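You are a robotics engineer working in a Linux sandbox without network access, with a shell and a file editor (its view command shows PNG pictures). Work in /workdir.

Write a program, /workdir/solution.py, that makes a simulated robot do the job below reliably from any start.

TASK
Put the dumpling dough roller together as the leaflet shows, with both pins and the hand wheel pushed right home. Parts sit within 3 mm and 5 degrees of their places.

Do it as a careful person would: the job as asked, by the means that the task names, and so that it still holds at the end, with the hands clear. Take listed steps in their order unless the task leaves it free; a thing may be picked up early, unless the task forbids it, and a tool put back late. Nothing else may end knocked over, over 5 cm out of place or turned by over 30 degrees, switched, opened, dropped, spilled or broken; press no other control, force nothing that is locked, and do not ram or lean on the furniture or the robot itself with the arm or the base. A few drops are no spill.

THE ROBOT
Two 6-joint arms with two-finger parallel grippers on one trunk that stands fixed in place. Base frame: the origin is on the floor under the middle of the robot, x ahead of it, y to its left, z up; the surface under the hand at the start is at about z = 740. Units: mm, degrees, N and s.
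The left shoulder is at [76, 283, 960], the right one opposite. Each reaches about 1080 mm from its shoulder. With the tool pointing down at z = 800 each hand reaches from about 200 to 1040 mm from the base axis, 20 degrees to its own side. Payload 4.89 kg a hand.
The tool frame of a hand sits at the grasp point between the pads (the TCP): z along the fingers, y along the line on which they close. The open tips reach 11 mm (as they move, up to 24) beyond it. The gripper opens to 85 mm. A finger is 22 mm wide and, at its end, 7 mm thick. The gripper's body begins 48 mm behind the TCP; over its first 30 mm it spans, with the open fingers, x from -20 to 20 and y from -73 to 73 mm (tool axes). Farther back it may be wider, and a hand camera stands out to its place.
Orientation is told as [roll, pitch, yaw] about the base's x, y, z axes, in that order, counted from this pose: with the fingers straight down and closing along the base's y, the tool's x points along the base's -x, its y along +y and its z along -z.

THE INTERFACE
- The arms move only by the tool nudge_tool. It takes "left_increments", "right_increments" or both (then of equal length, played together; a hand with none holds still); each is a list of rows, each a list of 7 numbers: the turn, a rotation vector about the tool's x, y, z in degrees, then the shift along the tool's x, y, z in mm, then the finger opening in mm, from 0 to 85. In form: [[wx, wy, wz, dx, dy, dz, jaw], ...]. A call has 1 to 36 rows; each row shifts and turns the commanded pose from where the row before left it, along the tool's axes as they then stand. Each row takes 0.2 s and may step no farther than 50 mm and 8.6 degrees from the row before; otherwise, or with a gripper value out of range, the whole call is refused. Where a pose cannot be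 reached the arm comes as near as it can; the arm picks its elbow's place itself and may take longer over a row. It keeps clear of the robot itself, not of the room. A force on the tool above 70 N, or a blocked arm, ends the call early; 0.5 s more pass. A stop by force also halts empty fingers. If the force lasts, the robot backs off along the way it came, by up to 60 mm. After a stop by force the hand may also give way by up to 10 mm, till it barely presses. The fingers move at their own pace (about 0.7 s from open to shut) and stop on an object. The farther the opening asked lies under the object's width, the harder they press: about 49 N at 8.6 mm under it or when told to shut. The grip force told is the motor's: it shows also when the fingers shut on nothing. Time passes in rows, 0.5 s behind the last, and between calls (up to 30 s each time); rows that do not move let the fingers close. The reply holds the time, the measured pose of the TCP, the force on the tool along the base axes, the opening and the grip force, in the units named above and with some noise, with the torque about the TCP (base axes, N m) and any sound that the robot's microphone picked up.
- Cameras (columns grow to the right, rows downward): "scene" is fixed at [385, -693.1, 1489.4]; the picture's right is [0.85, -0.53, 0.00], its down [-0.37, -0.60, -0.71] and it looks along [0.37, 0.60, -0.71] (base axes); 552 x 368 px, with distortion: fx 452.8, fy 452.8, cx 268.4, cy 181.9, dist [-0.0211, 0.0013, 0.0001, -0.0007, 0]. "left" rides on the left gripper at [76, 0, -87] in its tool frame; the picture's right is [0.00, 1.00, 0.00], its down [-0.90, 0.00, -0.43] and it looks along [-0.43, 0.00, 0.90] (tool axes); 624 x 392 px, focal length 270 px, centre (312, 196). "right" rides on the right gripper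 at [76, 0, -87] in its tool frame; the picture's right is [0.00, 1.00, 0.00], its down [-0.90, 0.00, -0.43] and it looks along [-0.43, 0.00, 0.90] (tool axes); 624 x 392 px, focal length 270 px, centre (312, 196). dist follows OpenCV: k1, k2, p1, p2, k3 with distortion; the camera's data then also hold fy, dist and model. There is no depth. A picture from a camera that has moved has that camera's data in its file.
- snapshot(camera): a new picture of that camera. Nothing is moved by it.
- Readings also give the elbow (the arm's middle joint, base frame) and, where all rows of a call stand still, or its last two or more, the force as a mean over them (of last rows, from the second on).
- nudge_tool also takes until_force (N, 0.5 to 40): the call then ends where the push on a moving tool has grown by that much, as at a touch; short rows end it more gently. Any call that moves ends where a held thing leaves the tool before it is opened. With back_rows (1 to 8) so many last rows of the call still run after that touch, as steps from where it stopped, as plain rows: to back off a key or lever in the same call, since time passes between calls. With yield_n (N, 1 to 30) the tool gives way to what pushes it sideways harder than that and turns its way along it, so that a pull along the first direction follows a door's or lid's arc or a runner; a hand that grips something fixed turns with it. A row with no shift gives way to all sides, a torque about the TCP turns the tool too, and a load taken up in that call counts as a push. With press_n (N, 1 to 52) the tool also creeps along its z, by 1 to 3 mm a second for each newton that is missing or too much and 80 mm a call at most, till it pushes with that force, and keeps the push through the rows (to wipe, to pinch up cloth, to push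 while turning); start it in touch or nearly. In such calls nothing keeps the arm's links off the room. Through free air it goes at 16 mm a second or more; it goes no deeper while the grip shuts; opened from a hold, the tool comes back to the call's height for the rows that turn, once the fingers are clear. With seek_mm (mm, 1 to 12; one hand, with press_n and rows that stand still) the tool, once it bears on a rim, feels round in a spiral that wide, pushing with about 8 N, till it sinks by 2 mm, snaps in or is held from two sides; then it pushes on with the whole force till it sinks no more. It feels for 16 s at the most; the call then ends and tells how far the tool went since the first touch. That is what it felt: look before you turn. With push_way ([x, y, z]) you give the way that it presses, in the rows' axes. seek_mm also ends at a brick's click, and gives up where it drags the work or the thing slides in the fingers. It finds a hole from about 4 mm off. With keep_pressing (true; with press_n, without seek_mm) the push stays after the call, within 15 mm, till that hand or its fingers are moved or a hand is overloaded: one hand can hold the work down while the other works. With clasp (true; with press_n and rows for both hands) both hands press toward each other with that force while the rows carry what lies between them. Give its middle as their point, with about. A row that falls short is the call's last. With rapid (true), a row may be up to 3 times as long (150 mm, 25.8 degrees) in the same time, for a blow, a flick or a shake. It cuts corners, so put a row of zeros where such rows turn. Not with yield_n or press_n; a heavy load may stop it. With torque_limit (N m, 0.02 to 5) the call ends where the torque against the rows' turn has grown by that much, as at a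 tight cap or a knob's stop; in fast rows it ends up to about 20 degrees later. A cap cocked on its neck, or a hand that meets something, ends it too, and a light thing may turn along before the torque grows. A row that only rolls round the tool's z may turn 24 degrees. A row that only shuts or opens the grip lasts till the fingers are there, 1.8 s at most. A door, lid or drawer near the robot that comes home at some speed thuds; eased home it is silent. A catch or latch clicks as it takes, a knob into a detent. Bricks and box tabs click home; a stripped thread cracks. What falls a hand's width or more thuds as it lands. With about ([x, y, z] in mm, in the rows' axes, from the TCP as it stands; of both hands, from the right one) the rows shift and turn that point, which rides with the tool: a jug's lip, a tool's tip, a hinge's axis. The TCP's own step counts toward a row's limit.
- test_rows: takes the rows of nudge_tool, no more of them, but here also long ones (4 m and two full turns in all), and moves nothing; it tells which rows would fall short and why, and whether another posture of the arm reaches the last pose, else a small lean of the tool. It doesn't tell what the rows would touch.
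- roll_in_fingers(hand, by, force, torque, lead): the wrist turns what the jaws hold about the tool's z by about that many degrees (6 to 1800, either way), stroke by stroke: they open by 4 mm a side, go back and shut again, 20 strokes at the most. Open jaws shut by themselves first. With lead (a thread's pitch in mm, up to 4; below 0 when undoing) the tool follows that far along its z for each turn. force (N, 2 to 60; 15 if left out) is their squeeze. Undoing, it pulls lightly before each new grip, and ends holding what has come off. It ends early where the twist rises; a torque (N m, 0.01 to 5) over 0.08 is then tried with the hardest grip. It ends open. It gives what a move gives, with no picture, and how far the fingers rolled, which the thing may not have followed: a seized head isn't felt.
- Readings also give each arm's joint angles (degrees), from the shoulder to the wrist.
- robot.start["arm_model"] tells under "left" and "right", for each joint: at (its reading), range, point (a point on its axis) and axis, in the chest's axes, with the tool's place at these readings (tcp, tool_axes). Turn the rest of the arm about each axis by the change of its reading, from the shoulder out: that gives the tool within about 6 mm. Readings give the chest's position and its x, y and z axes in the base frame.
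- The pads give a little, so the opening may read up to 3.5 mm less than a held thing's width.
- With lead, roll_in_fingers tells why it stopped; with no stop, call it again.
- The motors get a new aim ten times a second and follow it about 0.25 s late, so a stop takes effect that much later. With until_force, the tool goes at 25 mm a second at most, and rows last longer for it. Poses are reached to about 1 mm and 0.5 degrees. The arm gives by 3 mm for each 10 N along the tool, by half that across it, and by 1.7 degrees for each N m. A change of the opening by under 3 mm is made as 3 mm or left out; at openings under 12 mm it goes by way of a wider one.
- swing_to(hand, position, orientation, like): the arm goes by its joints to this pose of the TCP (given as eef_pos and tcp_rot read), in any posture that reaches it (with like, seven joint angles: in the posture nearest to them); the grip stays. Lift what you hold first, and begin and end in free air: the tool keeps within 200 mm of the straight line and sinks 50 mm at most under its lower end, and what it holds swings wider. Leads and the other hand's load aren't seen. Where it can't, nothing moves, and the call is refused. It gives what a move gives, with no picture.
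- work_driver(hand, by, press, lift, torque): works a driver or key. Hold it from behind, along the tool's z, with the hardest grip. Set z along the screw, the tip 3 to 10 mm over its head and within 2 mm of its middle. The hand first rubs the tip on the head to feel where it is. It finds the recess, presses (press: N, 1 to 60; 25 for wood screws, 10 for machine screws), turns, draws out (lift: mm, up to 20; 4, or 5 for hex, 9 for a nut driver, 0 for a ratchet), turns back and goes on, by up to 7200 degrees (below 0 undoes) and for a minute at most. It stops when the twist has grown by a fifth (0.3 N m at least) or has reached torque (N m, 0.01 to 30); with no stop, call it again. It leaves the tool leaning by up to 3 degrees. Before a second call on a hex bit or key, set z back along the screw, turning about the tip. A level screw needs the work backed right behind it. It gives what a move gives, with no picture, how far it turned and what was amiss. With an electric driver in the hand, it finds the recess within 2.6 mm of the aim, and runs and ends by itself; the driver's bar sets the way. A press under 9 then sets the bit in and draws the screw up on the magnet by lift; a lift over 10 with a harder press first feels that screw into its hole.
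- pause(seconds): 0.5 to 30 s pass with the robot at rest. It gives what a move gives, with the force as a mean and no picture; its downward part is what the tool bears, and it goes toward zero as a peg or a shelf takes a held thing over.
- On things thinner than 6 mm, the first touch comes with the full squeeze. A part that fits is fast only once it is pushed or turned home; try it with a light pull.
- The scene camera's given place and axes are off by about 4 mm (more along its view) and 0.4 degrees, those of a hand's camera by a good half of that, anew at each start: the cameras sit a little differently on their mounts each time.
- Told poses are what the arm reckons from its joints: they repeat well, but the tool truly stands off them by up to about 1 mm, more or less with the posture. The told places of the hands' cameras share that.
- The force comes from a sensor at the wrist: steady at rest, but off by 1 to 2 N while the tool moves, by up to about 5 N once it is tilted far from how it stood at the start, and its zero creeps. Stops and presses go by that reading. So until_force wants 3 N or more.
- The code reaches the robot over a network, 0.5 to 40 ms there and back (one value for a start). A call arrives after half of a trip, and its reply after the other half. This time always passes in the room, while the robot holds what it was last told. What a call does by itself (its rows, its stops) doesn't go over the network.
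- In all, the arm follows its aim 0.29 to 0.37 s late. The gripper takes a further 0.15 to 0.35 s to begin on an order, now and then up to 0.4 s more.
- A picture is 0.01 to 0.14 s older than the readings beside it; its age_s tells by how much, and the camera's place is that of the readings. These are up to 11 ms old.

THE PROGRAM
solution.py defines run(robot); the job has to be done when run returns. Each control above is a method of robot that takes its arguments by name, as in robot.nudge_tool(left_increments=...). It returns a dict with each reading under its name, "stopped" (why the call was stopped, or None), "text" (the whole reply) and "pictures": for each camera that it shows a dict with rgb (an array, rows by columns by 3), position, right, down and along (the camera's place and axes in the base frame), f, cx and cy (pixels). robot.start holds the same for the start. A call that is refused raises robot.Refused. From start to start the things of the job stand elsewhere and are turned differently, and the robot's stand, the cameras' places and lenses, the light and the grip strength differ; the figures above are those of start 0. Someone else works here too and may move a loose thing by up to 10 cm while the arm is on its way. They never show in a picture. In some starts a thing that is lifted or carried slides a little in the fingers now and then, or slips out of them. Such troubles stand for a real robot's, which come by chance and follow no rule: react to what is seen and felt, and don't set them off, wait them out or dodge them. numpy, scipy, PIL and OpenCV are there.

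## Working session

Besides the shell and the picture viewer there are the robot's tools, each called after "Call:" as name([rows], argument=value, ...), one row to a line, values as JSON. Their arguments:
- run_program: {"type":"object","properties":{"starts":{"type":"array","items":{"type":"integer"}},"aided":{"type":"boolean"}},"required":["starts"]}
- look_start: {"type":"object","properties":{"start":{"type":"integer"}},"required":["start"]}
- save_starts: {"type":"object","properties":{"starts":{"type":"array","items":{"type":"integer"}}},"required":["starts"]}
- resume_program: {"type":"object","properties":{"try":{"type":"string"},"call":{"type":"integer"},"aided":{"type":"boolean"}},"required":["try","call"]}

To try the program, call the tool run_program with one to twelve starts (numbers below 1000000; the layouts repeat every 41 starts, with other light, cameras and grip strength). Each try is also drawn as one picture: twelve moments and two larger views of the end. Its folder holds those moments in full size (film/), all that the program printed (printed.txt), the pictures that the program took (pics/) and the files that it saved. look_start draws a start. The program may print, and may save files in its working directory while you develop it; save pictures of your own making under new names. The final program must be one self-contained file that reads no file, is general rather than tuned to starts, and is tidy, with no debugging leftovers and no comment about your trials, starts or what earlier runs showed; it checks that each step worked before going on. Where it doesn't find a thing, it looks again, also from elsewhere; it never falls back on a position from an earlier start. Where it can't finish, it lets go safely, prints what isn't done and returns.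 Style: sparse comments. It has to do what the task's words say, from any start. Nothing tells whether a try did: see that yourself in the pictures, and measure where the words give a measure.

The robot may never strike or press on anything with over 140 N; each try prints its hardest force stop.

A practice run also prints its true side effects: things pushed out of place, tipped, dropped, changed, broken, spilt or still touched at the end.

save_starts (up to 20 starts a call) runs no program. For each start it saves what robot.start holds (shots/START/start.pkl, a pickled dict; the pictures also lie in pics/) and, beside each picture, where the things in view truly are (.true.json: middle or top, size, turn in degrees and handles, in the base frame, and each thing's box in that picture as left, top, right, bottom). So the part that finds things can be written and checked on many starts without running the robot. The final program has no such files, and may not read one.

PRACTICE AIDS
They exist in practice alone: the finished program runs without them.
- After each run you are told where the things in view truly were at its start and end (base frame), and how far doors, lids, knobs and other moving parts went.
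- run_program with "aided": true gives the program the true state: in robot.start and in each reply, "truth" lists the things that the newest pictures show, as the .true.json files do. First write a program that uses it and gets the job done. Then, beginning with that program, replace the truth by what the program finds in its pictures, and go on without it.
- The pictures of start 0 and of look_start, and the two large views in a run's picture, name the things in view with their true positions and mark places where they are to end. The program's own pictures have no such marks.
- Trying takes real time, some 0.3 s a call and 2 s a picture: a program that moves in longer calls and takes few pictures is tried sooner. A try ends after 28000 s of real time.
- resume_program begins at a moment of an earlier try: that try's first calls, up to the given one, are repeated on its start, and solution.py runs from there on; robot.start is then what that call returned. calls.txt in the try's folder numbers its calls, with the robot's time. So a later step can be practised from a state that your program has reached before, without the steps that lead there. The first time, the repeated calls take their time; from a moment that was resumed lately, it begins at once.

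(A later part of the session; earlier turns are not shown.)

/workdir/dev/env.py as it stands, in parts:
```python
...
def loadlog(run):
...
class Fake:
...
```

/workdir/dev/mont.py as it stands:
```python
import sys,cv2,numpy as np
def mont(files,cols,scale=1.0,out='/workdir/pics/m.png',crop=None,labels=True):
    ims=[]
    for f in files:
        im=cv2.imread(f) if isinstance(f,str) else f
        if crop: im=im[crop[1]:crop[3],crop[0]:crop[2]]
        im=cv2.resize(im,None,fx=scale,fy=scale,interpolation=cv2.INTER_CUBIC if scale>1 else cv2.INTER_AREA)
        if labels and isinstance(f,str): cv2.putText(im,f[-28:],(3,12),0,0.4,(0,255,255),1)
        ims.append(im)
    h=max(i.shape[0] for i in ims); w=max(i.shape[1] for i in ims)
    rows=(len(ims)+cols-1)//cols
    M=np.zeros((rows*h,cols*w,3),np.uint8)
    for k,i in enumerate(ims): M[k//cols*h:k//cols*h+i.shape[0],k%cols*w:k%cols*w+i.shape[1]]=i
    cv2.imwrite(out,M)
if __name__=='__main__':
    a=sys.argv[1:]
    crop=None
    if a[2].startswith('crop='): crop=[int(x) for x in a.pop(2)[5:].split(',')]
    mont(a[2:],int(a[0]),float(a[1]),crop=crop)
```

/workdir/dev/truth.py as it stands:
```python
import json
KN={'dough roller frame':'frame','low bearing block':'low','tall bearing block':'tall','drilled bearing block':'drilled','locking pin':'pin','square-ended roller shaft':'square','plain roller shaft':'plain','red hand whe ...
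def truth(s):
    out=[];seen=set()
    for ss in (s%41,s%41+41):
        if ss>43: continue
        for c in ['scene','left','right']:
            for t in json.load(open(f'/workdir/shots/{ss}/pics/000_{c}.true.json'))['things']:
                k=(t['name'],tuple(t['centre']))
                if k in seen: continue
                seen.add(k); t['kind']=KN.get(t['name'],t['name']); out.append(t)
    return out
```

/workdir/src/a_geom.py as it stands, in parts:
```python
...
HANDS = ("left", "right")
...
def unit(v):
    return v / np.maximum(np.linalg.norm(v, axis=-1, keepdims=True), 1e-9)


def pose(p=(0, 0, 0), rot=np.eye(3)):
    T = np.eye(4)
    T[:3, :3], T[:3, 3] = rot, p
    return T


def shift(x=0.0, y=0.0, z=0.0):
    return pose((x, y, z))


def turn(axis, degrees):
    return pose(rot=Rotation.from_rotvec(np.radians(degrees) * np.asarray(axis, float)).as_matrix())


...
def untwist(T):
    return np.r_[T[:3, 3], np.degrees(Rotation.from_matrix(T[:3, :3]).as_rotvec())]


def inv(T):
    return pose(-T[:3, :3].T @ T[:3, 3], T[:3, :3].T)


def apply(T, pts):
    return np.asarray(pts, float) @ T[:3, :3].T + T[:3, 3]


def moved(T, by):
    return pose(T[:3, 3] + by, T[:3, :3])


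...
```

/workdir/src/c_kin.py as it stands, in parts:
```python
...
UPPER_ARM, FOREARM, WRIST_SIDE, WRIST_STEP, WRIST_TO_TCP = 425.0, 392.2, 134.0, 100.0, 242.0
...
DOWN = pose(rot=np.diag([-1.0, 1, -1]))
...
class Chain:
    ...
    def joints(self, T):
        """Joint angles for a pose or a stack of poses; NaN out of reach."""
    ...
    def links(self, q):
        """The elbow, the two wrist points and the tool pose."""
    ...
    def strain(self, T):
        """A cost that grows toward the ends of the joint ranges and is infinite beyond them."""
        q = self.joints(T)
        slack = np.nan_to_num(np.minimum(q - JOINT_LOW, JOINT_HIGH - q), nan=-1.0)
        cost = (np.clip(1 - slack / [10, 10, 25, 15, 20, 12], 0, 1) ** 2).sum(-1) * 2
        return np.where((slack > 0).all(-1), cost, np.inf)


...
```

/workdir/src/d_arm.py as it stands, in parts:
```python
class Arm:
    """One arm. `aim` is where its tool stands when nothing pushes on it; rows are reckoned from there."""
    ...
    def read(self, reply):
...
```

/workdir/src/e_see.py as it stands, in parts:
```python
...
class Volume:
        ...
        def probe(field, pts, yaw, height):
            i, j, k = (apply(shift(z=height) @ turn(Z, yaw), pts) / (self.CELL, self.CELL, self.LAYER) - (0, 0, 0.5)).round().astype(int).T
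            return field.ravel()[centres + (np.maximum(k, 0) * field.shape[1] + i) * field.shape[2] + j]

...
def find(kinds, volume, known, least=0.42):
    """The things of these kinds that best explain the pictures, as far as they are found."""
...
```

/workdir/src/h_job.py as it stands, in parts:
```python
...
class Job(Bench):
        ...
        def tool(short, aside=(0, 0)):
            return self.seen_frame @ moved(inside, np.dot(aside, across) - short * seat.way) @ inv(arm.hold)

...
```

```bash
cd /workdir && grep -l "test_rows" runs/*/calls.txt | head; grep -rh -A3 "test_rows\|reachable\|would fall" runs/*/printed.txt | head -20; cat dev/build.py; cat dev/resume.py; ls dev
```

```text
import sys,glob
def source(main=None):
    fs=sorted(glob.glob('/workdir/src/*.py'))
    return ''.join(open(f).read() for f in fs)+(open(main).read() if main else '')
if __name__=='__main__':
    a=sys.argv[1:]
    s=source()
    if a and a[0]=='dev': s+=open('/workdir/dev/hook.py').read()+''.join(open(f).read() for f in a[1:])
    else: s=''.join(l for l in s.splitlines(True) if not l.rstrip().endswith('#DEV'))
    compile(s,'solution.py','exec'); open('/workdir/solution.py','w').write(s); print(s.count('\n'),'lines')
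"""python3 dev/resume.py run state(name|index) [extra.py]: builds a solution that goes on from a kept state"""
exec(open('/workdir/dev/env.py').read())
import base64,subprocess
run,name=sys.argv[1:3]; S=states(run)
st=S[int(name)] if name.lstrip('-').isdigit() else [s for s in S if s['name'].startswith(name)][0]
open('/tmp/resume_main.py','w').write(f'''
_job_init = Job.__init__
def _init(job, robot):
    import pickle, base64
    st = pickle.loads(base64.b64decode({base64.b64encode(pickle.dumps(st))!r}))
    _calls[0] = st['call']
    robot.start = dict(robot.start, pictures={{h: dict(rgb=np.zeros((240, 8, 3), np.uint8)) for h in HANDS}})
    _job_init(job, robot); job.top = st['top']
    for d in st['things']: t = Thing(d['kind'], d['T']); vars(t).update(d); job.things.append(t)
    for a, d in zip(job.arms, st['arms']): vars(a).update(d); a.load = None if d['load'] is None else job.things[d['load']]; a.grip = d.get('grip') and Move(**{{k: v for k, v in dict(d['grip'], arm=a).items() if k != 'then'}})
    for s, i in zip(job.seats, st['seats']): s.part = None if i is None else job.things[i]
    job.survey = lambda first=[1], s=job.survey: first.pop() if first else s()
Job.__init__ = _init
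''')
subprocess.run(['python3','/workdir/dev/build.py','dev','/tmp/resume_main.py']+sys.argv[3:],cwd='/workdir'); print('resume',rundir(run).split('/')[-1],'call',st['call'],st['name'])
b22s.pkl
base0.py
both.sh
build.py
bundle.py
dry.py
ed.py
env.py
grip.py
hook.py
leaf.py
meas.py
mont.py
ov.py
plans.py
resume.py
resurvey.py
seats.py
shapefit.py
surv.py
synth.py
tab.py
tr.sh
truth.py
why.py
world0.pkl
world1.pkl
world12.pkl
world13.pkl
world2.pkl
world21.pkl
world35.pkl
world9.pkl
worlds
worlds.py
```

```bash
cd /workdir && cat dev/hook.py && cat > /tmp/probe.py <<'E'

def run(robot):
    import pickle
    arms=[Arm(robot,h) for h in HANDS]; rng=np.random.default_rng(1); out=[]
    def rows(track): return [np.r_[np.roll(untwist(inv(a) @ b), 3), 85].tolist() for a, b in zip(track, track[1:])]
    def rand(arm,at):
        for _ in range(200):
            T=pose(at)@turn(Z,rng.uniform(-180,180))@turn(Y,rng.uniform(0,70))@turn(Z,rng.uniform(-180,180))@DOWN
            if arm.chain.strain(T)<2: return T
    def leg(arm,a,b,n):
        p,q=arm.chain.joints(a),arm.chain.joints(b); return [arm.chain.tool(x) for x in np.linspace(p,q,n+1)[1:]]
    r=robot.test_rows(left_increments=[[0,0,0,0,0,10,85]]); print({k:v for k,v in r.items() if k!='pictures'})
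    r=robot.test_rows(left_increments=[[0,0,0,0,0,10,85],[0,0,0,-900,0,0,85],[0,0,0,900,0,0,85]]); print(r['text'])
    for k in range(420):
        w,e=arms[::-1] if k%2 else arms
        at=np.array([rng.uniform(600,850),rng.uniform(-120,120),rng.uniform(840,960)])
        W=rand(w,at)
        if W is None: continue
        d=unit(np.array([rng.uniform(-1,.6),e.side*rng.uniform(0,1),rng.uniform(-.1,.6)]))
        E=rand(e,at+d*330)
        if E is None: continue
        line=[moved(E,-d*s) for s in np.arange(1,23)*13.]
        line=list(itertools.takewhile(lambda T:np.isfinite(e.chain.strain(T)),line))
        park=shift(450,520*e.side,1060)@DOWN
        te=[e.pose,park]+[park]*5+leg(e,park,E,8)+line; tw=[w.pose,w.pose]+leg(w,w.pose,W,5); tw+=tw[-1:]*(len(te)-len(tw))
        try: r=robot.test_rows(**{e.hand+'_increments':rows(te),w.hand+'_increments':rows(tw)})
        except robot.Refused as x: print('refused',x) if k<10 else 0; continue
        if k<4: print(r['text'][:700])
        out.append((e.hand,te,tw,r['text']))
    pickle.dump(out,open('guard.pkl','wb'))
E
python3 dev/build.py dev /tmp/probe.py
```

```text
_calls = [0, 0, 0.0]
def note(*a):
    def f(v):
        if isinstance(v, np.ndarray): return str(np.round(untwist(v) if v.shape == (4, 4) else v, 1).tolist()).replace(', ', ' ')
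        return f'{v:.2f}' if isinstance(v, (float, np.floating)) else str(v)
    with open('notes.txt', 'a') as o: o.write(f'c{_calls[0]} p{_calls[1]} t{_calls[2]:.0f} ' + ' '.join(map(f, a)) + '\n')
def keep(job, name):
    import pickle
    things = [{k: v for k, v in vars(t).items() if k != 'shape'} for t in job.things]
    at = lambda t: job.things.index(t) if t in job.things else None
    arms = [{k: at(v) if k == 'load' else (v and dict(vars(v), arm=None, then=None)) if k == 'grip' else v for k, v in vars(a).items() if k not in ('robot', 'chain')} for a in job.arms]
    with open('states.pkl', 'ab') as f: pickle.dump(dict(name=name, call=_calls[0], things=things, arms=arms, top=job.top, seats=[at(s.part) for s in job.seats]), f)
class _Log:
    def __init__(s, r): s.r, s.start, s.Refused, s.log = r, r.start, r.Refused, []; s.put('start', {}, r.start)
    def put(s, n, kw, rep):
        import pickle
        rep = dict(rep, pictures={c: {k: v for k, v in p.items() if k != 'rgb'} for c, p in (rep.get('pictures') or {}).items()})
        with open('log.pkl', 'ab') as f: pickle.dump((n, kw, rep), f)
    def __getattr__(s, n):
        def call(**kw):
            rep = getattr(s.r, n)(**kw); s.put(n, kw, rep)
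            _calls[0] += 1; _calls[1] += n == 'snapshot'; _calls[2] = rep.get('time', _calls[2])
            return rep
        return call
_run = run
def run(robot):
    try: _run(_Log(robot))
    except Exception:
        import traceback; note(traceback.format_exc()); print('crashed')
1983 lines
```

Call:
run_program(starts=[0], aided=true)

```text
start 0: the program ran to its end; ended at 12 s after 419 calls; force stops 0; side effects: none; picture: runs/024_start0/film.png
truly, at the start (base frame, mm): dough roller frame middle [745.0, 51.0, 813.0], turned -112.0 degrees; low bearing block middle [577.0, 415.0, 755.0], turned -90.0 degrees; tall bearing block middle [577.0, 340.0, 769.0], turned -90.0 degrees; drilled bearing block middle [577.0, 265.0, 762.0], turned -90.0 degrees; locking pin middle [593.0, -293.0, 767.0], turned -93.0 degrees; low bearing block middle [708.0, 469.0, 754.0], turned 40.0 degrees; tall bearing block middle [788.0, 313.0, 769.0], turned 35.0 degrees; drilled bearing block middle [804.0, 243.0, 762.0], turned 69.0 degrees; locking pin middle [590.0, -351.0, 767.0], turned -93.0 degrees; square-ended roller shaft middle [730.0, 339.0, 776.0], turned -90.0 degrees; plain roller shaft middle [857.0, 441.0, 767.0], turned 153.0 degrees; red hand wheel middle [938.0, -235.0, 753.0], turned 161.0 degrees; flour tray middle [559.0, -221.0, 759.0], turned -7.0 degrees; yellow guard plate middle [696.0, -193.0, 806.0], turned -93.0 degrees; green outlet plate middle [785.0, -198.0, 806.0], turned -93.0 degrees; grey parts board middle [695.0, 340.0, 758.0], turned -90.0 degrees
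truly, at the end (base frame, mm): dough roller frame middle [745.0, 51.0, 813.0], turned -112.0 degrees; low bearing block middle [577.0, 415.0, 755.0], turned -90.0 degrees; tall bearing block middle [577.0, 340.0, 769.0], turned -90.0 degrees; drilled bearing block middle [577.0, 265.0, 762.0], turned -90.0 degrees; locking pin middle [593.0, -293.0, 767.0], turned -93.0 degrees; low bearing block middle [708.0, 469.0, 754.0], turned 40.0 degrees; tall bearing block middle [788.0, 313.0, 769.0], turned 35.0 degrees; drilled bearing block middle [804.0, 243.0, 762.0], turned 69.0 degrees; locking pin middle [590.0, -351.0, 767.0], turned -93.0 degrees; square-ended roller shaft middle [730.0, 339.0, 776.0], turned -90.0 degrees; plain roller shaft middle [857.0, 441.0, 767.0], turned 153.0 degrees; red hand wheel middle [938.0, -235.0, 753.0], turned 161.0 degrees; flour tray middle [559.0, -221.0, 759.0], turned -7.0 degrees; yellow guard plate middle [696.0, -193.0, 806.0], turned -93.0 degrees; green outlet plate middle [785.0, -198.0, 806.0], turned -93.0 degrees; grey parts board middle [695.0, 340.0, 758.0], turned -90.0 degrees
, 'centre': [593.0, -293.0, 767.0], 'size': [24.0, 109.0, 24.0], 'yaw': -93.0, 'tilt': 0, 'foot_top_z': [755.0, 779.0]}, {'name': 'low bearing block', 'centre': [708.0, 469.0, 754.0], 'size': [25.0, 42.0, 16.0], 'yaw': 40.0, 'tilt': 16, 'foot_top_z': [740.0, 769.0]}, {'name': 'tall bearing block', 'centre': [788.0, 313.0, 769.0], 'size': [25.0, 42.0, 44.0], 'yaw': 35.0, 'tilt': 0, 'foot_top_z': [747.0, 791.0]}, {'name': 'drilled bearing block', 'centre': [804.0, 243.0, 762.0], 'size': [25.0, 42.0, 30.0], 'yaw': 69.0, 'tilt': 0, 'foot_top_z': [747.0, 777.0]}, {'name': 'locking pin', 'centre': [590.0, -351.0, 767.0], 'size': [24.0, 109.0,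 24.0], 'yaw': -93.0, 'tilt': 0, 'foot_top_z': [755.0, 779.0]}, {'name': 'square-ended roller shaft', 'centre': [730.0, 339.0, 776.0], 'size': [182.0, 43.0, 43.0], 'yaw': -90.0, 'tilt': 0, 'foot_top_z': [754.0, 797.0]}, {'name': 'plain roller shaft', 'centre': [857.0, 441.0, 767.0], 'size': [152.0, 43.0, 43.0], 'yaw': 153.0, 'tilt': 5, 'foot_top_z': [739.0, 795.0]}, {'name': 'red hand wheel', 'centre': [938.0, -235.0, 753.0], 'size': [62.0, 119.0, 119.0], 'yaw': 161.0, 'tilt': 114, 'foot_top_z': [700.0, 806.0]}, {'name': 'flour tray', 'centre': [559.0, -221.0, 759.0], 'size': [85.0, 58.0, 24.0], 'yaw': -7.0, 'tilt': 0, 'foot_top_z': [747.0, 771.0]}, {'name': 'yellow guard plate', 'centre': [696.0, -193.0, 806.0], 'size': [100.0, 4.0, 118.0], 'yaw': -93.0, 'tilt': 0, 'foot_top_z': [747.0, 865.0]}, {'name': 'green outlet plate', 'centre': [785.0, -198.0, 806.0], 'size': [100.0, 4.0, 118.0], 'yaw': -93.0, 'tilt': 0, 'foot_top_z': [747.0, 865.0]}, {'name': 'grey parts board', 'centre': [695.0, 340.0, 758.0], 'size': [250.0, 310.0, 37.0], 'yaw': -90.0, 'tilt': 0, 'foot_top_z': [740.0, 777.0]}]}
left hand would fall short: row 2, 3 (row 2: joint 3 at its end (1 is at the shoulder); short by 592.0 mm and 0.0 degrees; another posture of the arm reaches the last pose)
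every row is in reach
left hand would fall short: row 24, 25, 26, 27, 28, 29, 30, 31, 32, 33, 34, 35, 36 (row 24: the arm would meet the other arm; short by 12.0 mm and 0.0 degrees; no clear posture reaches the last pose from here; it does with the tool turned by [-15.0, -1.0, 1.0] degrees about the base axes)
right hand would fall short: row 16, 17, 18, 19, 20, 21, 22, 23, 24, 25, 26, 27, 28, 29, 30, 31, 32, 33, 34, 35, 36 (row 16: the arm would meet the other arm; short by 3.0 mm and 0.0 degrees; another posture of the arm reaches the last pose)
every row is in reach
```

```bash
cd /workdir && cat > /tmp/guard2.py <<'E'
exec(open('/workdir/dev/env.py').read())
import re
out=pickle.load(open('runs/024_start0/guard.pkl','rb'))
arms=[Arm(Fake(loadlog('023_start23')[0][2]),h) for h in HANDS]
def pts(arm,T):
    q=arm.chain.joints(T)
    if not np.isfinite(q).all(): return None
    a,b,c,T=arm.chain.links(q); w=apply(T,(0,0,-WRIST_TO_TCP)); o=unit(b-c)*134; B=arm.chain.base
    return dict(up=(B,a),fore=(a,b),w1=(b,c),w2=(c,w),w3=(w,apply(T,(0,0,-150))),body=(apply(T,(0,0,-150)),apply(T,(0,0,-70))),fing=(apply(T,(0,0,-70)),T[:3,3]),cam=(apply(T,(76,0,-87)),)*2)
def segd(s,t): return np.linalg.norm(np.linspace(*s,20)[:,None]-np.linspace(*t,20)[None],axis=2).min()
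pos=[];neg=[];why=Counter()
for hand,te,tw,text in out:
    e=arms[HANDS.index(hand)]; w=arms[1-HANDS.index(hand)]
    m=sorted((int(a),b) for a,b in re.findall(r'\(row (\d+): ([^;]*);',text)); k=m[0][0] if m else len(te)
    if m: why[m[0][1]]+=1
    def feat(i):
        A,B=pts(e,te[i]),pts(w,tw[i])
        if A is None or B is None: return None
        D=np.array([[segd(s,t) for t in B.values()] for s in A.values()]); return np.minimum(D,D.T),te[i],tw[i],hand
    if m and 'other arm' in m[0][1] and k>15: pos.append(feat(k))
    for i in range(max(8,k-2),k): neg.append(feat(i))
pos=[p for p in pos if p];neg=[p for p in neg if p]
pickle.dump((pos,neg),open('/tmp/gd.pkl','wb'))
names=list(pts(arms[0],arms[0].pose)); print(why,len(pos),len(neg),names)
low=np.min([n[0] for n in neg],0); print(low.round())
ex=[(p[0]-low) for p in pos]; print(np.percentile([e.min() for e in ex],[10,25,50,75,90,100]).round())
print(Counter((names[e.argmin()//8],names[e.argmin()%8]) for e in ex))
E
python3 /tmp/guard2.py
```

```text
Counter({'the arm would meet the other arm': 189, "the arm would meet the robot's body": 7}) 150 826 ['up', 'fore', 'w1', 'w2', 'w3', 'body', 'fing', 'cam']
[[475. 361. 230. 223. 228. 277. 317. 294.]
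 [361. 196. 111.  96.  90. 100. 131.  81.]
 [230. 111. 107.  80.  77.  81.  59.  61.]
 [223.  96.  80.  78.  76.  81.  57.  51.]
 [228.  90.  77.  76.  73.  66.  49.  27.]
 [277. 100.  81.  81.  66.  34.  22.   7.]
 [317. 131.  59.  57.  49.  22.  13.   9.]
 [294.  81.  61.  51.  27.   7.   9.   9.]]
[-7. -1.  2. 13. 25. 43.]
Counter({('w2', 'body'): 28, ('w1', 'w2'): 26, ('w2', 'w3'): 14, ('w2', 'w2'): 13, ('w3', 'w3'): 11, ('w2', 'cam'): 11, ('w1', 'w3'): 8, ('w1', 'cam'): 6, ('w1', 'body'): 6, ('w1', 'w1'): 5, ('w3', 'body'): 4, ('w3', 'cam'): 3, ('w2', 'fing'): 3, ('w1', 'fing'): 2, ('w3', 'fing'): 2, ('fore', 'w1'): 2, ('fore', 'w2'): 1, ('up', 'w3'): 1, ('up', 'cam'): 1, ('fing', 'cam'): 1, ('fore', 'cam'): 1, ('fore', 'w3'): 1})
```

```bash
cd /workdir && sed -e 's/A,B=pts(e,te\[i\]),pts(w,tw\[i\])/A,B=pts(e,te[i]),pts(w,tw[0])/' /tmp/guard2.py > /tmp/guard3.py && python3 /tmp/guard3.py; python3 - <<'E'
import pickle,re
from collections import Counter
out=pickle.load(open('/workdir/runs/024_start0/guard.pkl','rb'))
print(Counter((h,tuple(re.findall(r'(\w+) hand would',t))) for h,_,_,t in out))
print(Counter(int(a) for h,_,_,t in out for a in re.findall(r'\(row (\d+)',t)).most_common())
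E
```

```text
Counter({'the arm would meet the other arm': 189, "the arm would meet the robot's body": 7}) 150 826 ['up', 'fore', 'w1', 'w2', 'w3', 'body', 'fing', 'cam']
[[549. 410. 284. 284. 299. 381. 383. 346.]
 [410. 236. 121.  69.  69.  79.  82. 127.]
 [284. 121.  23.   9.  17.   3.  25.  46.]
 [284.  69.   9.  17.  17.  29.  15.  47.]
 [299.  69.  17.  17.  49.  43.  37.  45.]
 [381.  79.   3.  29.  43.  47.  37.  15.]
 [383.  82.  25.  15.  37.  37.  49.  27.]
 [346. 127.  46.  47.  45.  15.  27.  87.]]
[ 32.  81. 184. 251. 279. 291.]
Counter({('up', 'up'): 72, ('up', 'body'): 24, ('cam', 'cam'): 14, ('w3', 'body'): 9, ('w3', 'w3'): 8, ('up', 'fing'): 5, ('fing', 'fing'): 3, ('w1', 'fing'): 2, ('w3', 'fing'): 2, ('body', 'fing'): 2, ('w3', 'cam'): 2, ('fore', 'cam'): 1, ('up', 'w3'): 1, ('w2', 'body'): 1, ('w2', 'w2'): 1, ('w2', 'cam'): 1, ('body', 'body'): 1, ('up', 'cam'): 1})
Counter({('left', ()): 114, ('right', ()): 107, ('right', ('right',)): 100, ('left', ('left',)): 92, ('left', ('left', 'right')): 2, ('right', ('left', 'right')): 1, ('right', ('left',)): 1})
[(14, 19), (32, 14), (18, 12), (24, 11), (13, 11), (17, 11), (34, 10), (31, 9), (16, 8), (25, 7), (20, 7), (27, 7), (30, 7), (28, 7), (12, 6), (19, 6), (15, 6), (23, 6), (33, 6), (22, 5), (35, 5), (26, 5), (6, 4), (36, 4), (21, 3), (29, 3)]
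```

```bash
cd /workdir && cat > /tmp/t.py <<'E'
exec(open('/tmp/guard2.py').read().split('pos=[]')[0])
names=list(pts(arms[0],arms[0].pose))
for run,cs in (('023_start23',(348,417,448)),('022_start11',(462,)),('022_start14',(418,))):
  L=loadlog(run)
  for c in cs:
    n,kw,rep=L[c]
    for a in arms: a.read(rep)
    print(run,c,[(a.chain.joints(a.told).round(),rep[a.hand+'_joint angles'],rep[a.hand+'_elbow'],pts(a,a.told)['up'][1].round()) for a in arms])
    A,B=[pts(a,a.told) for a in arms]
    D=np.array([[segd(s,t) for t in B.values()] for s in A.values()]); print([(names[i//8],names[i%8],round(D.flat[i])) for i in np.argsort(D,None)[:6]])
    print({k:v[1].round() for k,v in A.items()},'\n',{k:v[1].round() for k,v in B.items()})
E
python3 /tmp/t.py
```

```text
023_start23 348 [(array([ 39.,  33.,  99., 171., 130.,  80.]), [39.1, 33.4, 0.0, 98.7, 171.4, 130.3, 79.6], [237.1, 267.1, 1315.1], array([ 241.,  273., 1315.])), (array([15., 61., 35., 62., 82., 12.]), [14.9, 61.2, 0.0, 35.1, 62.2, 81.9, 11.8], [418.1, -318.0, 1164.9], array([ 420., -325., 1165.]))]
[('fing', 'cam', 84), ('body', 'cam', 127), ('fing', 'fing', 133), ('fing', 'body', 135), ('cam', 'cam', 148), ('fing', 'w3', 168)]
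{'up': array([ 241.,  273., 1315.]), 'fore': array([ 467.,   89., 1053.]), 'w1': array([ 383.,  -15., 1053.]), 'w2': array([ 443.,  -64., 1116.]), 'w3': array([ 515.,  -45., 1062.]), 'body': array([ 577.,  -30., 1015.]), 'fing': array([632., -16., 973.]), 'cam': array([544., -90., 979.])} 
 {'up': array([ 420., -325., 1165.]), 'fore': array([ 797., -224., 1122.]), 'w1': array([ 762.,  -95., 1122.]), 'w2': array([ 842.,  -74., 1066.]), 'w3': array([790., -74., 990.]), 'body': array([744., -74., 925.]), 'fing': array([704., -75., 867.]), 'cam': array([691., -75., 982.])}
023_start23 417 [(array([ 51.,  29.,  97., 120., 146., 143.]), [50.8, 28.8, 0.0, 96.4, 119.6, 145.8, 143.2], [184.0, 257.1, 1332.8], array([ 189.,  262., 1333.])), (array([16., 47., 60., 90., 85., 15.]), [16.1, 46.9, 0.0, 60.0, 89.5, 85.1, 15.1], [356.1, -327.0, 1249.9], array([ 358., -334., 1251.]))]
[('fing', 'cam', 169), ('cam', 'cam', 198), ('body', 'cam', 200), ('w2', 'fore', 225), ('w3', 'fore', 225), ('fing', 'fing', 226)]
{'up': array([ 189.,  262., 1333.]), 'fore': array([ 391.,   13., 1107.]), 'w1': array([ 288.,  -71., 1107.]), 'w2': array([ 350., -149., 1097.]), 'w3': array([ 406.,  -97., 1046.]), 'body': array([ 455.,  -51., 1001.]), 'fing': array([497., -12., 962.]), 'cam': array([ 461., -121.,  967.])} 
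 {'up': array([ 358., -334., 1251.]), 'fore': array([ 718., -230., 1136.]), 'w1': array([ 681., -101., 1136.]), 'w2': array([ 773.,  -75., 1106.]), 'w3': array([ 744.,  -75., 1019.]), 'body': array([719., -75., 943.]), 'fing': array([698., -75., 876.]), 'cam': array([652., -75., 982.])}
023_start23 448 [(array([ 45.,  33.,  97., 163., 122., 101.]), [45.3, 32.8, 0.0, 97.1, 162.6, 122.1, 100.7], [216.9, 250.8, 1317.2], array([ 222.,  256., 1317.])), (array([18., 50., 47., 77., 84., 16.]), [17.5, 49.9, 0.0, 46.8, 77.4, 84.3, 16.1], [368.1, -315.9, 1234.0], array([ 370., -322., 1234.]))]
[('fing', 'cam', 142), ('fing', 'fing', 151), ('body', 'cam', 162), ('fing', 'body', 178), ('body', 'fing', 209), ('w3', 'cam', 213)]
{'up': array([ 222.,  256., 1317.]), 'fore': array([ 434.,   43., 1066.]), 'w1': array([ 338.,  -52., 1066.]), 'w2': array([ 398., -112., 1120.]), 'w3': array([ 462., -107., 1054.]), 'body': array([ 518., -103.,  997.]), 'fing': array([ 567., -100.,  947.]), 'cam': array([ 484., -172.,  983.])} 
 {'up': array([ 370., -322., 1234.]), 'fore': array([ 741., -205., 1188.]), 'w1': array([ 701.,  -77., 1188.]), 'w2': array([ 791.,  -49., 1155.]), 'w3': array([ 759.,  -49., 1068.]), 'body': array([732., -50., 993.]), 'fing': array([707., -50., 927.]), 'cam': array([ 666.,  -50., 1035.])}
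022_start11 462 [(array([ 40.,  42.,  79., 160., 131.,  80.]), [39.5, 42.2, 0.0, 78.7, 160.0, 130.5, 80.5], [276.0, 233.1, 1274.9], array([ 280.,  238., 1275.])), (array([  9.,  65.,  28.,  93.,  90., -44.]), [9.0, 65.5, 0.0, 27.7, 93.4, 89.9, -43.7], [441.0, -352.9, 1136.0], array([ 442., -360., 1137.]))]
[('fing', 'w2', 180), ('fing', 'w1', 180), ('body', 'w2', 191), ('body', 'w1', 191), ('fing', 'cam', 206), ('fing', 'body', 214)]
{'up': array([ 280.,  238., 1275.]), 'fore': array([ 540.,   24., 1073.]), 'w1': array([ 454.,  -79., 1073.]), 'w2': array([ 514., -128., 1136.]), 'w3': array([ 586., -110., 1082.]), 'body': array([ 649.,  -95., 1035.]), 'fing': array([704., -81., 993.]), 'cam': array([ 616., -155.,  999.])} 
 {'up': array([ 442., -360., 1137.]), 'fore': array([ 829., -298., 1114.]), 'w1': array([ 808., -166., 1114.]), 'w2': array([ 906., -150., 1114.]), 'w3': array([ 907., -150., 1022.]), 'body': array([ 907., -150.,  942.]), 'fing': array([ 907., -150.,  872.]), 'cam': array([ 861., -210.,  959.])}
022_start14 418 [(array([ 50.,  36.,  89., 143., 144., 114.]), [49.6, 36.0, 0.0, 88.7, 143.3, 143.9, 114.2], [215.9, 225.0, 1303.8], array([ 222.,  230., 1304.])), (array([ 11.,  46.,  64., 111.,  90.,  14.]), [11.4, 46.4, 0.0, 64.4, 110.6, 89.9, 14.2], [360.1, -353.0, 1252.9], array([ 362., -359., 1253.]))]
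[('fing', 'cam', 157), ('fing', 'w2', 199), ('fing', 'w1', 199), ('w2', 'fore', 207), ('w3', 'fore', 207), ('body', 'w1', 208)]
{'up': array([ 222.,  230., 1304.]), 'fore': array([ 431.,  -16., 1081.]), 'w1': array([ 329., -102., 1081.]), 'w2': array([ 390., -175., 1113.]), 'w3': array([ 458., -139., 1061.]), 'body': array([ 517., -109., 1017.]), 'fing': array([569., -82., 978.]), 'cam': array([ 504., -178.,  983.])} 
 {'up': array([ 362., -359., 1253.]), 'fore': array([ 721., -287., 1114.]), 'w1': array([ 695., -156., 1114.]), 'w2': array([ 793., -136., 1114.]), 'w3': array([ 792., -136., 1022.]), 'body': array([ 792., -136.,  942.]), 'fing': array([ 792., -136.,  872.]), 'cam': array([ 716., -132.,  959.])}
```

```bash
cd /workdir && python3 - <<'E'
exec(open('/workdir/dev/env.py').read())
L=loadlog('023_start23'); rows=L[448][1]['left_increments']
print(np.round(rows[:4],1))
open('/tmp/probe.py','w').write(f'''
def run(robot):
    rows={np.round(rows,2).tolist()}
    robot.start=dict(robot.start,pictures={{h: dict(rgb=np.zeros((240, 8, 3), np.uint8)) for h in HANDS}})
    arms=[Arm(robot,h) for h in HANDS]
    print(robot.test_rows(left_increments=rows)['text'][:30],robot.test_rows(left_increments=rows)['text'][-200:])
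    print(robot.test_rows(left_increments=rows,right_increments=[[0]*6+[17]]*len(rows))['text'][-200:])
    for a in arms:
      for name,d in dict(x=X,mx=-X,y=Y,my=-Y,z=Z,mz=-Z).items():
        t=robot.test_rows(**{{a.hand+'_increments':[[0,0,0,*(d@a.pose[:3,:3]*6).tolist(),a.width.__round__()]]*36}})['text']
        print(a.hand,name,t[t.find('('):][:50])
''')
E
python3 dev/build.py dev /tmp/probe.py; grep -n "^447\|^448\| 447\b" runs/023_start23/calls.txt | head -3
```

```text
[[  0.    0.    0.   -8.7 -15.9 -18.5   9. ]
 [  0.    0.    0.   -8.7 -15.9 -18.5   9. ]
 [  0.    0.    0.    0.    0.    0.    9. ]
 [ -1.5  -0.5   2.3 -23.8  -1.6   4.4   9. ]]
1964 lines
447:447 971.9 s snapshot
448:448 973.6 s nudge_tool
```

Call:
resume_program(try="023_start23", call=447)

```text
start 23: the program ran to its end; ended at 972 s after 15 calls; force stops 0; side effects: none; picture: runs/025_start23/film.png
truly, at the start (base frame, mm): dough roller frame middle [664.0, 44.0, 813.0], turned -89.0 degrees; low bearing block middle [527.0, 465.0, 755.0], turned -90.0 degrees; tall bearing block middle [527.0, 390.0, 769.0], turned -90.0 degrees; drilled bearing block middle [527.0, 315.0, 762.0], turned -90.0 degrees; locking pin middle [545.0, -244.0, 767.0], turned -93.0 degrees; low bearing block middle [673.0, 524.0, 753.0], turned 78.0 degrees; tall bearing block middle [745.0, 320.0, 769.0], turned -29.0 degrees; drilled bearing block middle [744.0, 156.0, 755.0], turned -137.0 degrees; locking pin middle [542.0, -302.0, 767.0], turned -93.0 degrees; square-ended roller shaft middle [680.0, 389.0, 776.0], turned -90.0 degrees; plain roller shaft middle [809.0, 385.0, 767.0], turned 175.0 degrees; red hand wheel middle [891.0, -239.0, 753.0], turned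 133.0 degrees; flour tray middle [562.0, -158.0, 759.0], turned -78.0 degrees; yellow guard plate middle [647.0, -144.0, 806.0], turned -93.0 degrees; green outlet plate middle [737.0, -149.0, 806.0], turned -93.0 degrees; grey parts board middle [645.0, 390.0, 758.0], turned -90.0 degrees
truly, at the end (base frame, mm): dough roller frame middle [664.0, 44.0, 813.0], turned -89.0 degrees; drilled bearing block middle [663.0, 100.0, 871.0], turned -90.0 degrees; locking pin middle [655.0, -13.0, 874.0], turned -90.0 degrees; low bearing block middle [664.0, -12.0, 804.0], turned 90.0 degrees; tall bearing block middle [664.0, -12.0, 834.0], turned -89.0 degrees; drilled bearing block middle [664.0, -13.0, 871.0], turned -90.0 degrees; locking pin middle [654.0, 100.0, 874.0], turned -89.0 degrees; square-ended roller shaft middle [664.0, 37.0, 812.0], turned -90.0 degrees; plain roller shaft middle [664.0, 51.0, 856.0], turned -89.0 degrees; red hand wheel middle [664.0, -69.0, 810.0], turned -90.0 degrees; flour tray middle [664.0, 44.0, 760.0], turned 91.0 degrees; yellow guard plate middle [634.0, 44.0, 849.0], turned -89.0 degrees; green outlet plate middle [693.0, 43.0, 849.0], turned -90.0 degrees; grey parts board middle [643.0, -227.0, 763.0], turned -93.0 degrees; leaflet middle [931.0, 101.0, 873.0], turned -89.0 degrees
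left hand would fall short: ro left hand would fall short: row 2 (row 2: the arm would meet the other arm; short by 12.0 mm and 0.0 degrees; another posture of the arm reaches the last pose)
left hand would fall short: row 2 (row 2: the arm would meet the other arm; short by 12.0 mm and 0.0 degrees; another posture of the arm reaches the last pose)
left x h
left mx h
left y h
left my h
left z (row 8: the arm would meet the other arm; short by
left mz h
right x (row 5: the arm would meet the other arm; short by
right mx h
right y (row 10: the arm would meet the other arm; short b
right my h
right z (row 26: the arm would meet the other arm; short b
right mz (row 20: the arm would meet the other arm; short b
```

```bash
cd /workdir && sed -i 's/return dict(up=(B,a),/o=unit(c-b)*138; return dict(up=(B+o,a+o),/' /tmp/guard2.py && python3 /tmp/guard2.py && python3 /tmp/t.py | grep "^\[("
```

```text
Counter({'the arm would meet the other arm': 189, "the arm would meet the robot's body": 7}) 150 826 ['up', 'fore', 'w1', 'w2', 'w3', 'body', 'fing', 'cam']
[[250. 279. 158. 158. 165. 181. 226. 219.]
 [279. 196. 111.  96.  90. 100. 131.  81.]
 [158. 111. 107.  80.  77.  81.  59.  61.]
 [158.  96.  80.  78.  76.  81.  57.  51.]
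 [165.  90.  77.  76.  73.  66.  49.  27.]
 [181. 100.  81.  81.  66.  34.  22.   7.]
 [226. 131.  59.  57.  49.  22.  13.   9.]
 [219.  81.  61.  51.  27.   7.   9.   9.]]
[-7. -1.  2. 13. 25. 43.]
Counter({('w2', 'body'): 28, ('w1', 'w2'): 26, ('w2', 'w3'): 14, ('w2', 'w2'): 13, ('w3', 'w3'): 11, ('w2', 'cam'): 11, ('w1', 'w3'): 8, ('w1', 'cam'): 6, ('w1', 'body'): 6, ('w1', 'w1'): 5, ('w3', 'body'): 4, ('w3', 'cam'): 3, ('w2', 'fing'): 3, ('w1', 'fing'): 2, ('w3', 'fing'): 2, ('fore', 'w1'): 2, ('fore', 'w2'): 1, ('up', 'w3'): 1, ('up', 'cam'): 1, ('fing', 'cam'): 1, ('fore', 'cam'): 1, ('fore', 'w3'): 1})
[('fing', 'cam', 84), ('body', 'cam', 127), ('fing', 'fing', 133), ('fing', 'body', 135), ('cam', 'cam', 148), ('w2', 'up', 149)]
[('w2', 'up', 149), ('w3', 'up', 149), ('fing', 'cam', 169), ('w1', 'up', 173), ('cam', 'cam', 198), ('body', 'cam', 200)]
[('fing', 'cam', 142), ('fing', 'fing', 151), ('w2', 'up', 155), ('w3', 'up', 155), ('body', 'cam', 162), ('fing', 'body', 178)]
[('w2', 'up', 133), ('w3', 'up', 134), ('w1', 'up', 161), ('fing', 'w2', 180), ('fing', 'w1', 180), ('body', 'w2', 191)]
[('w2', 'up', 151), ('w3', 'up', 151), ('fing', 'cam', 157), ('w1', 'up', 183), ('fing', 'w1', 199), ('fing', 'w2', 199)]
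```

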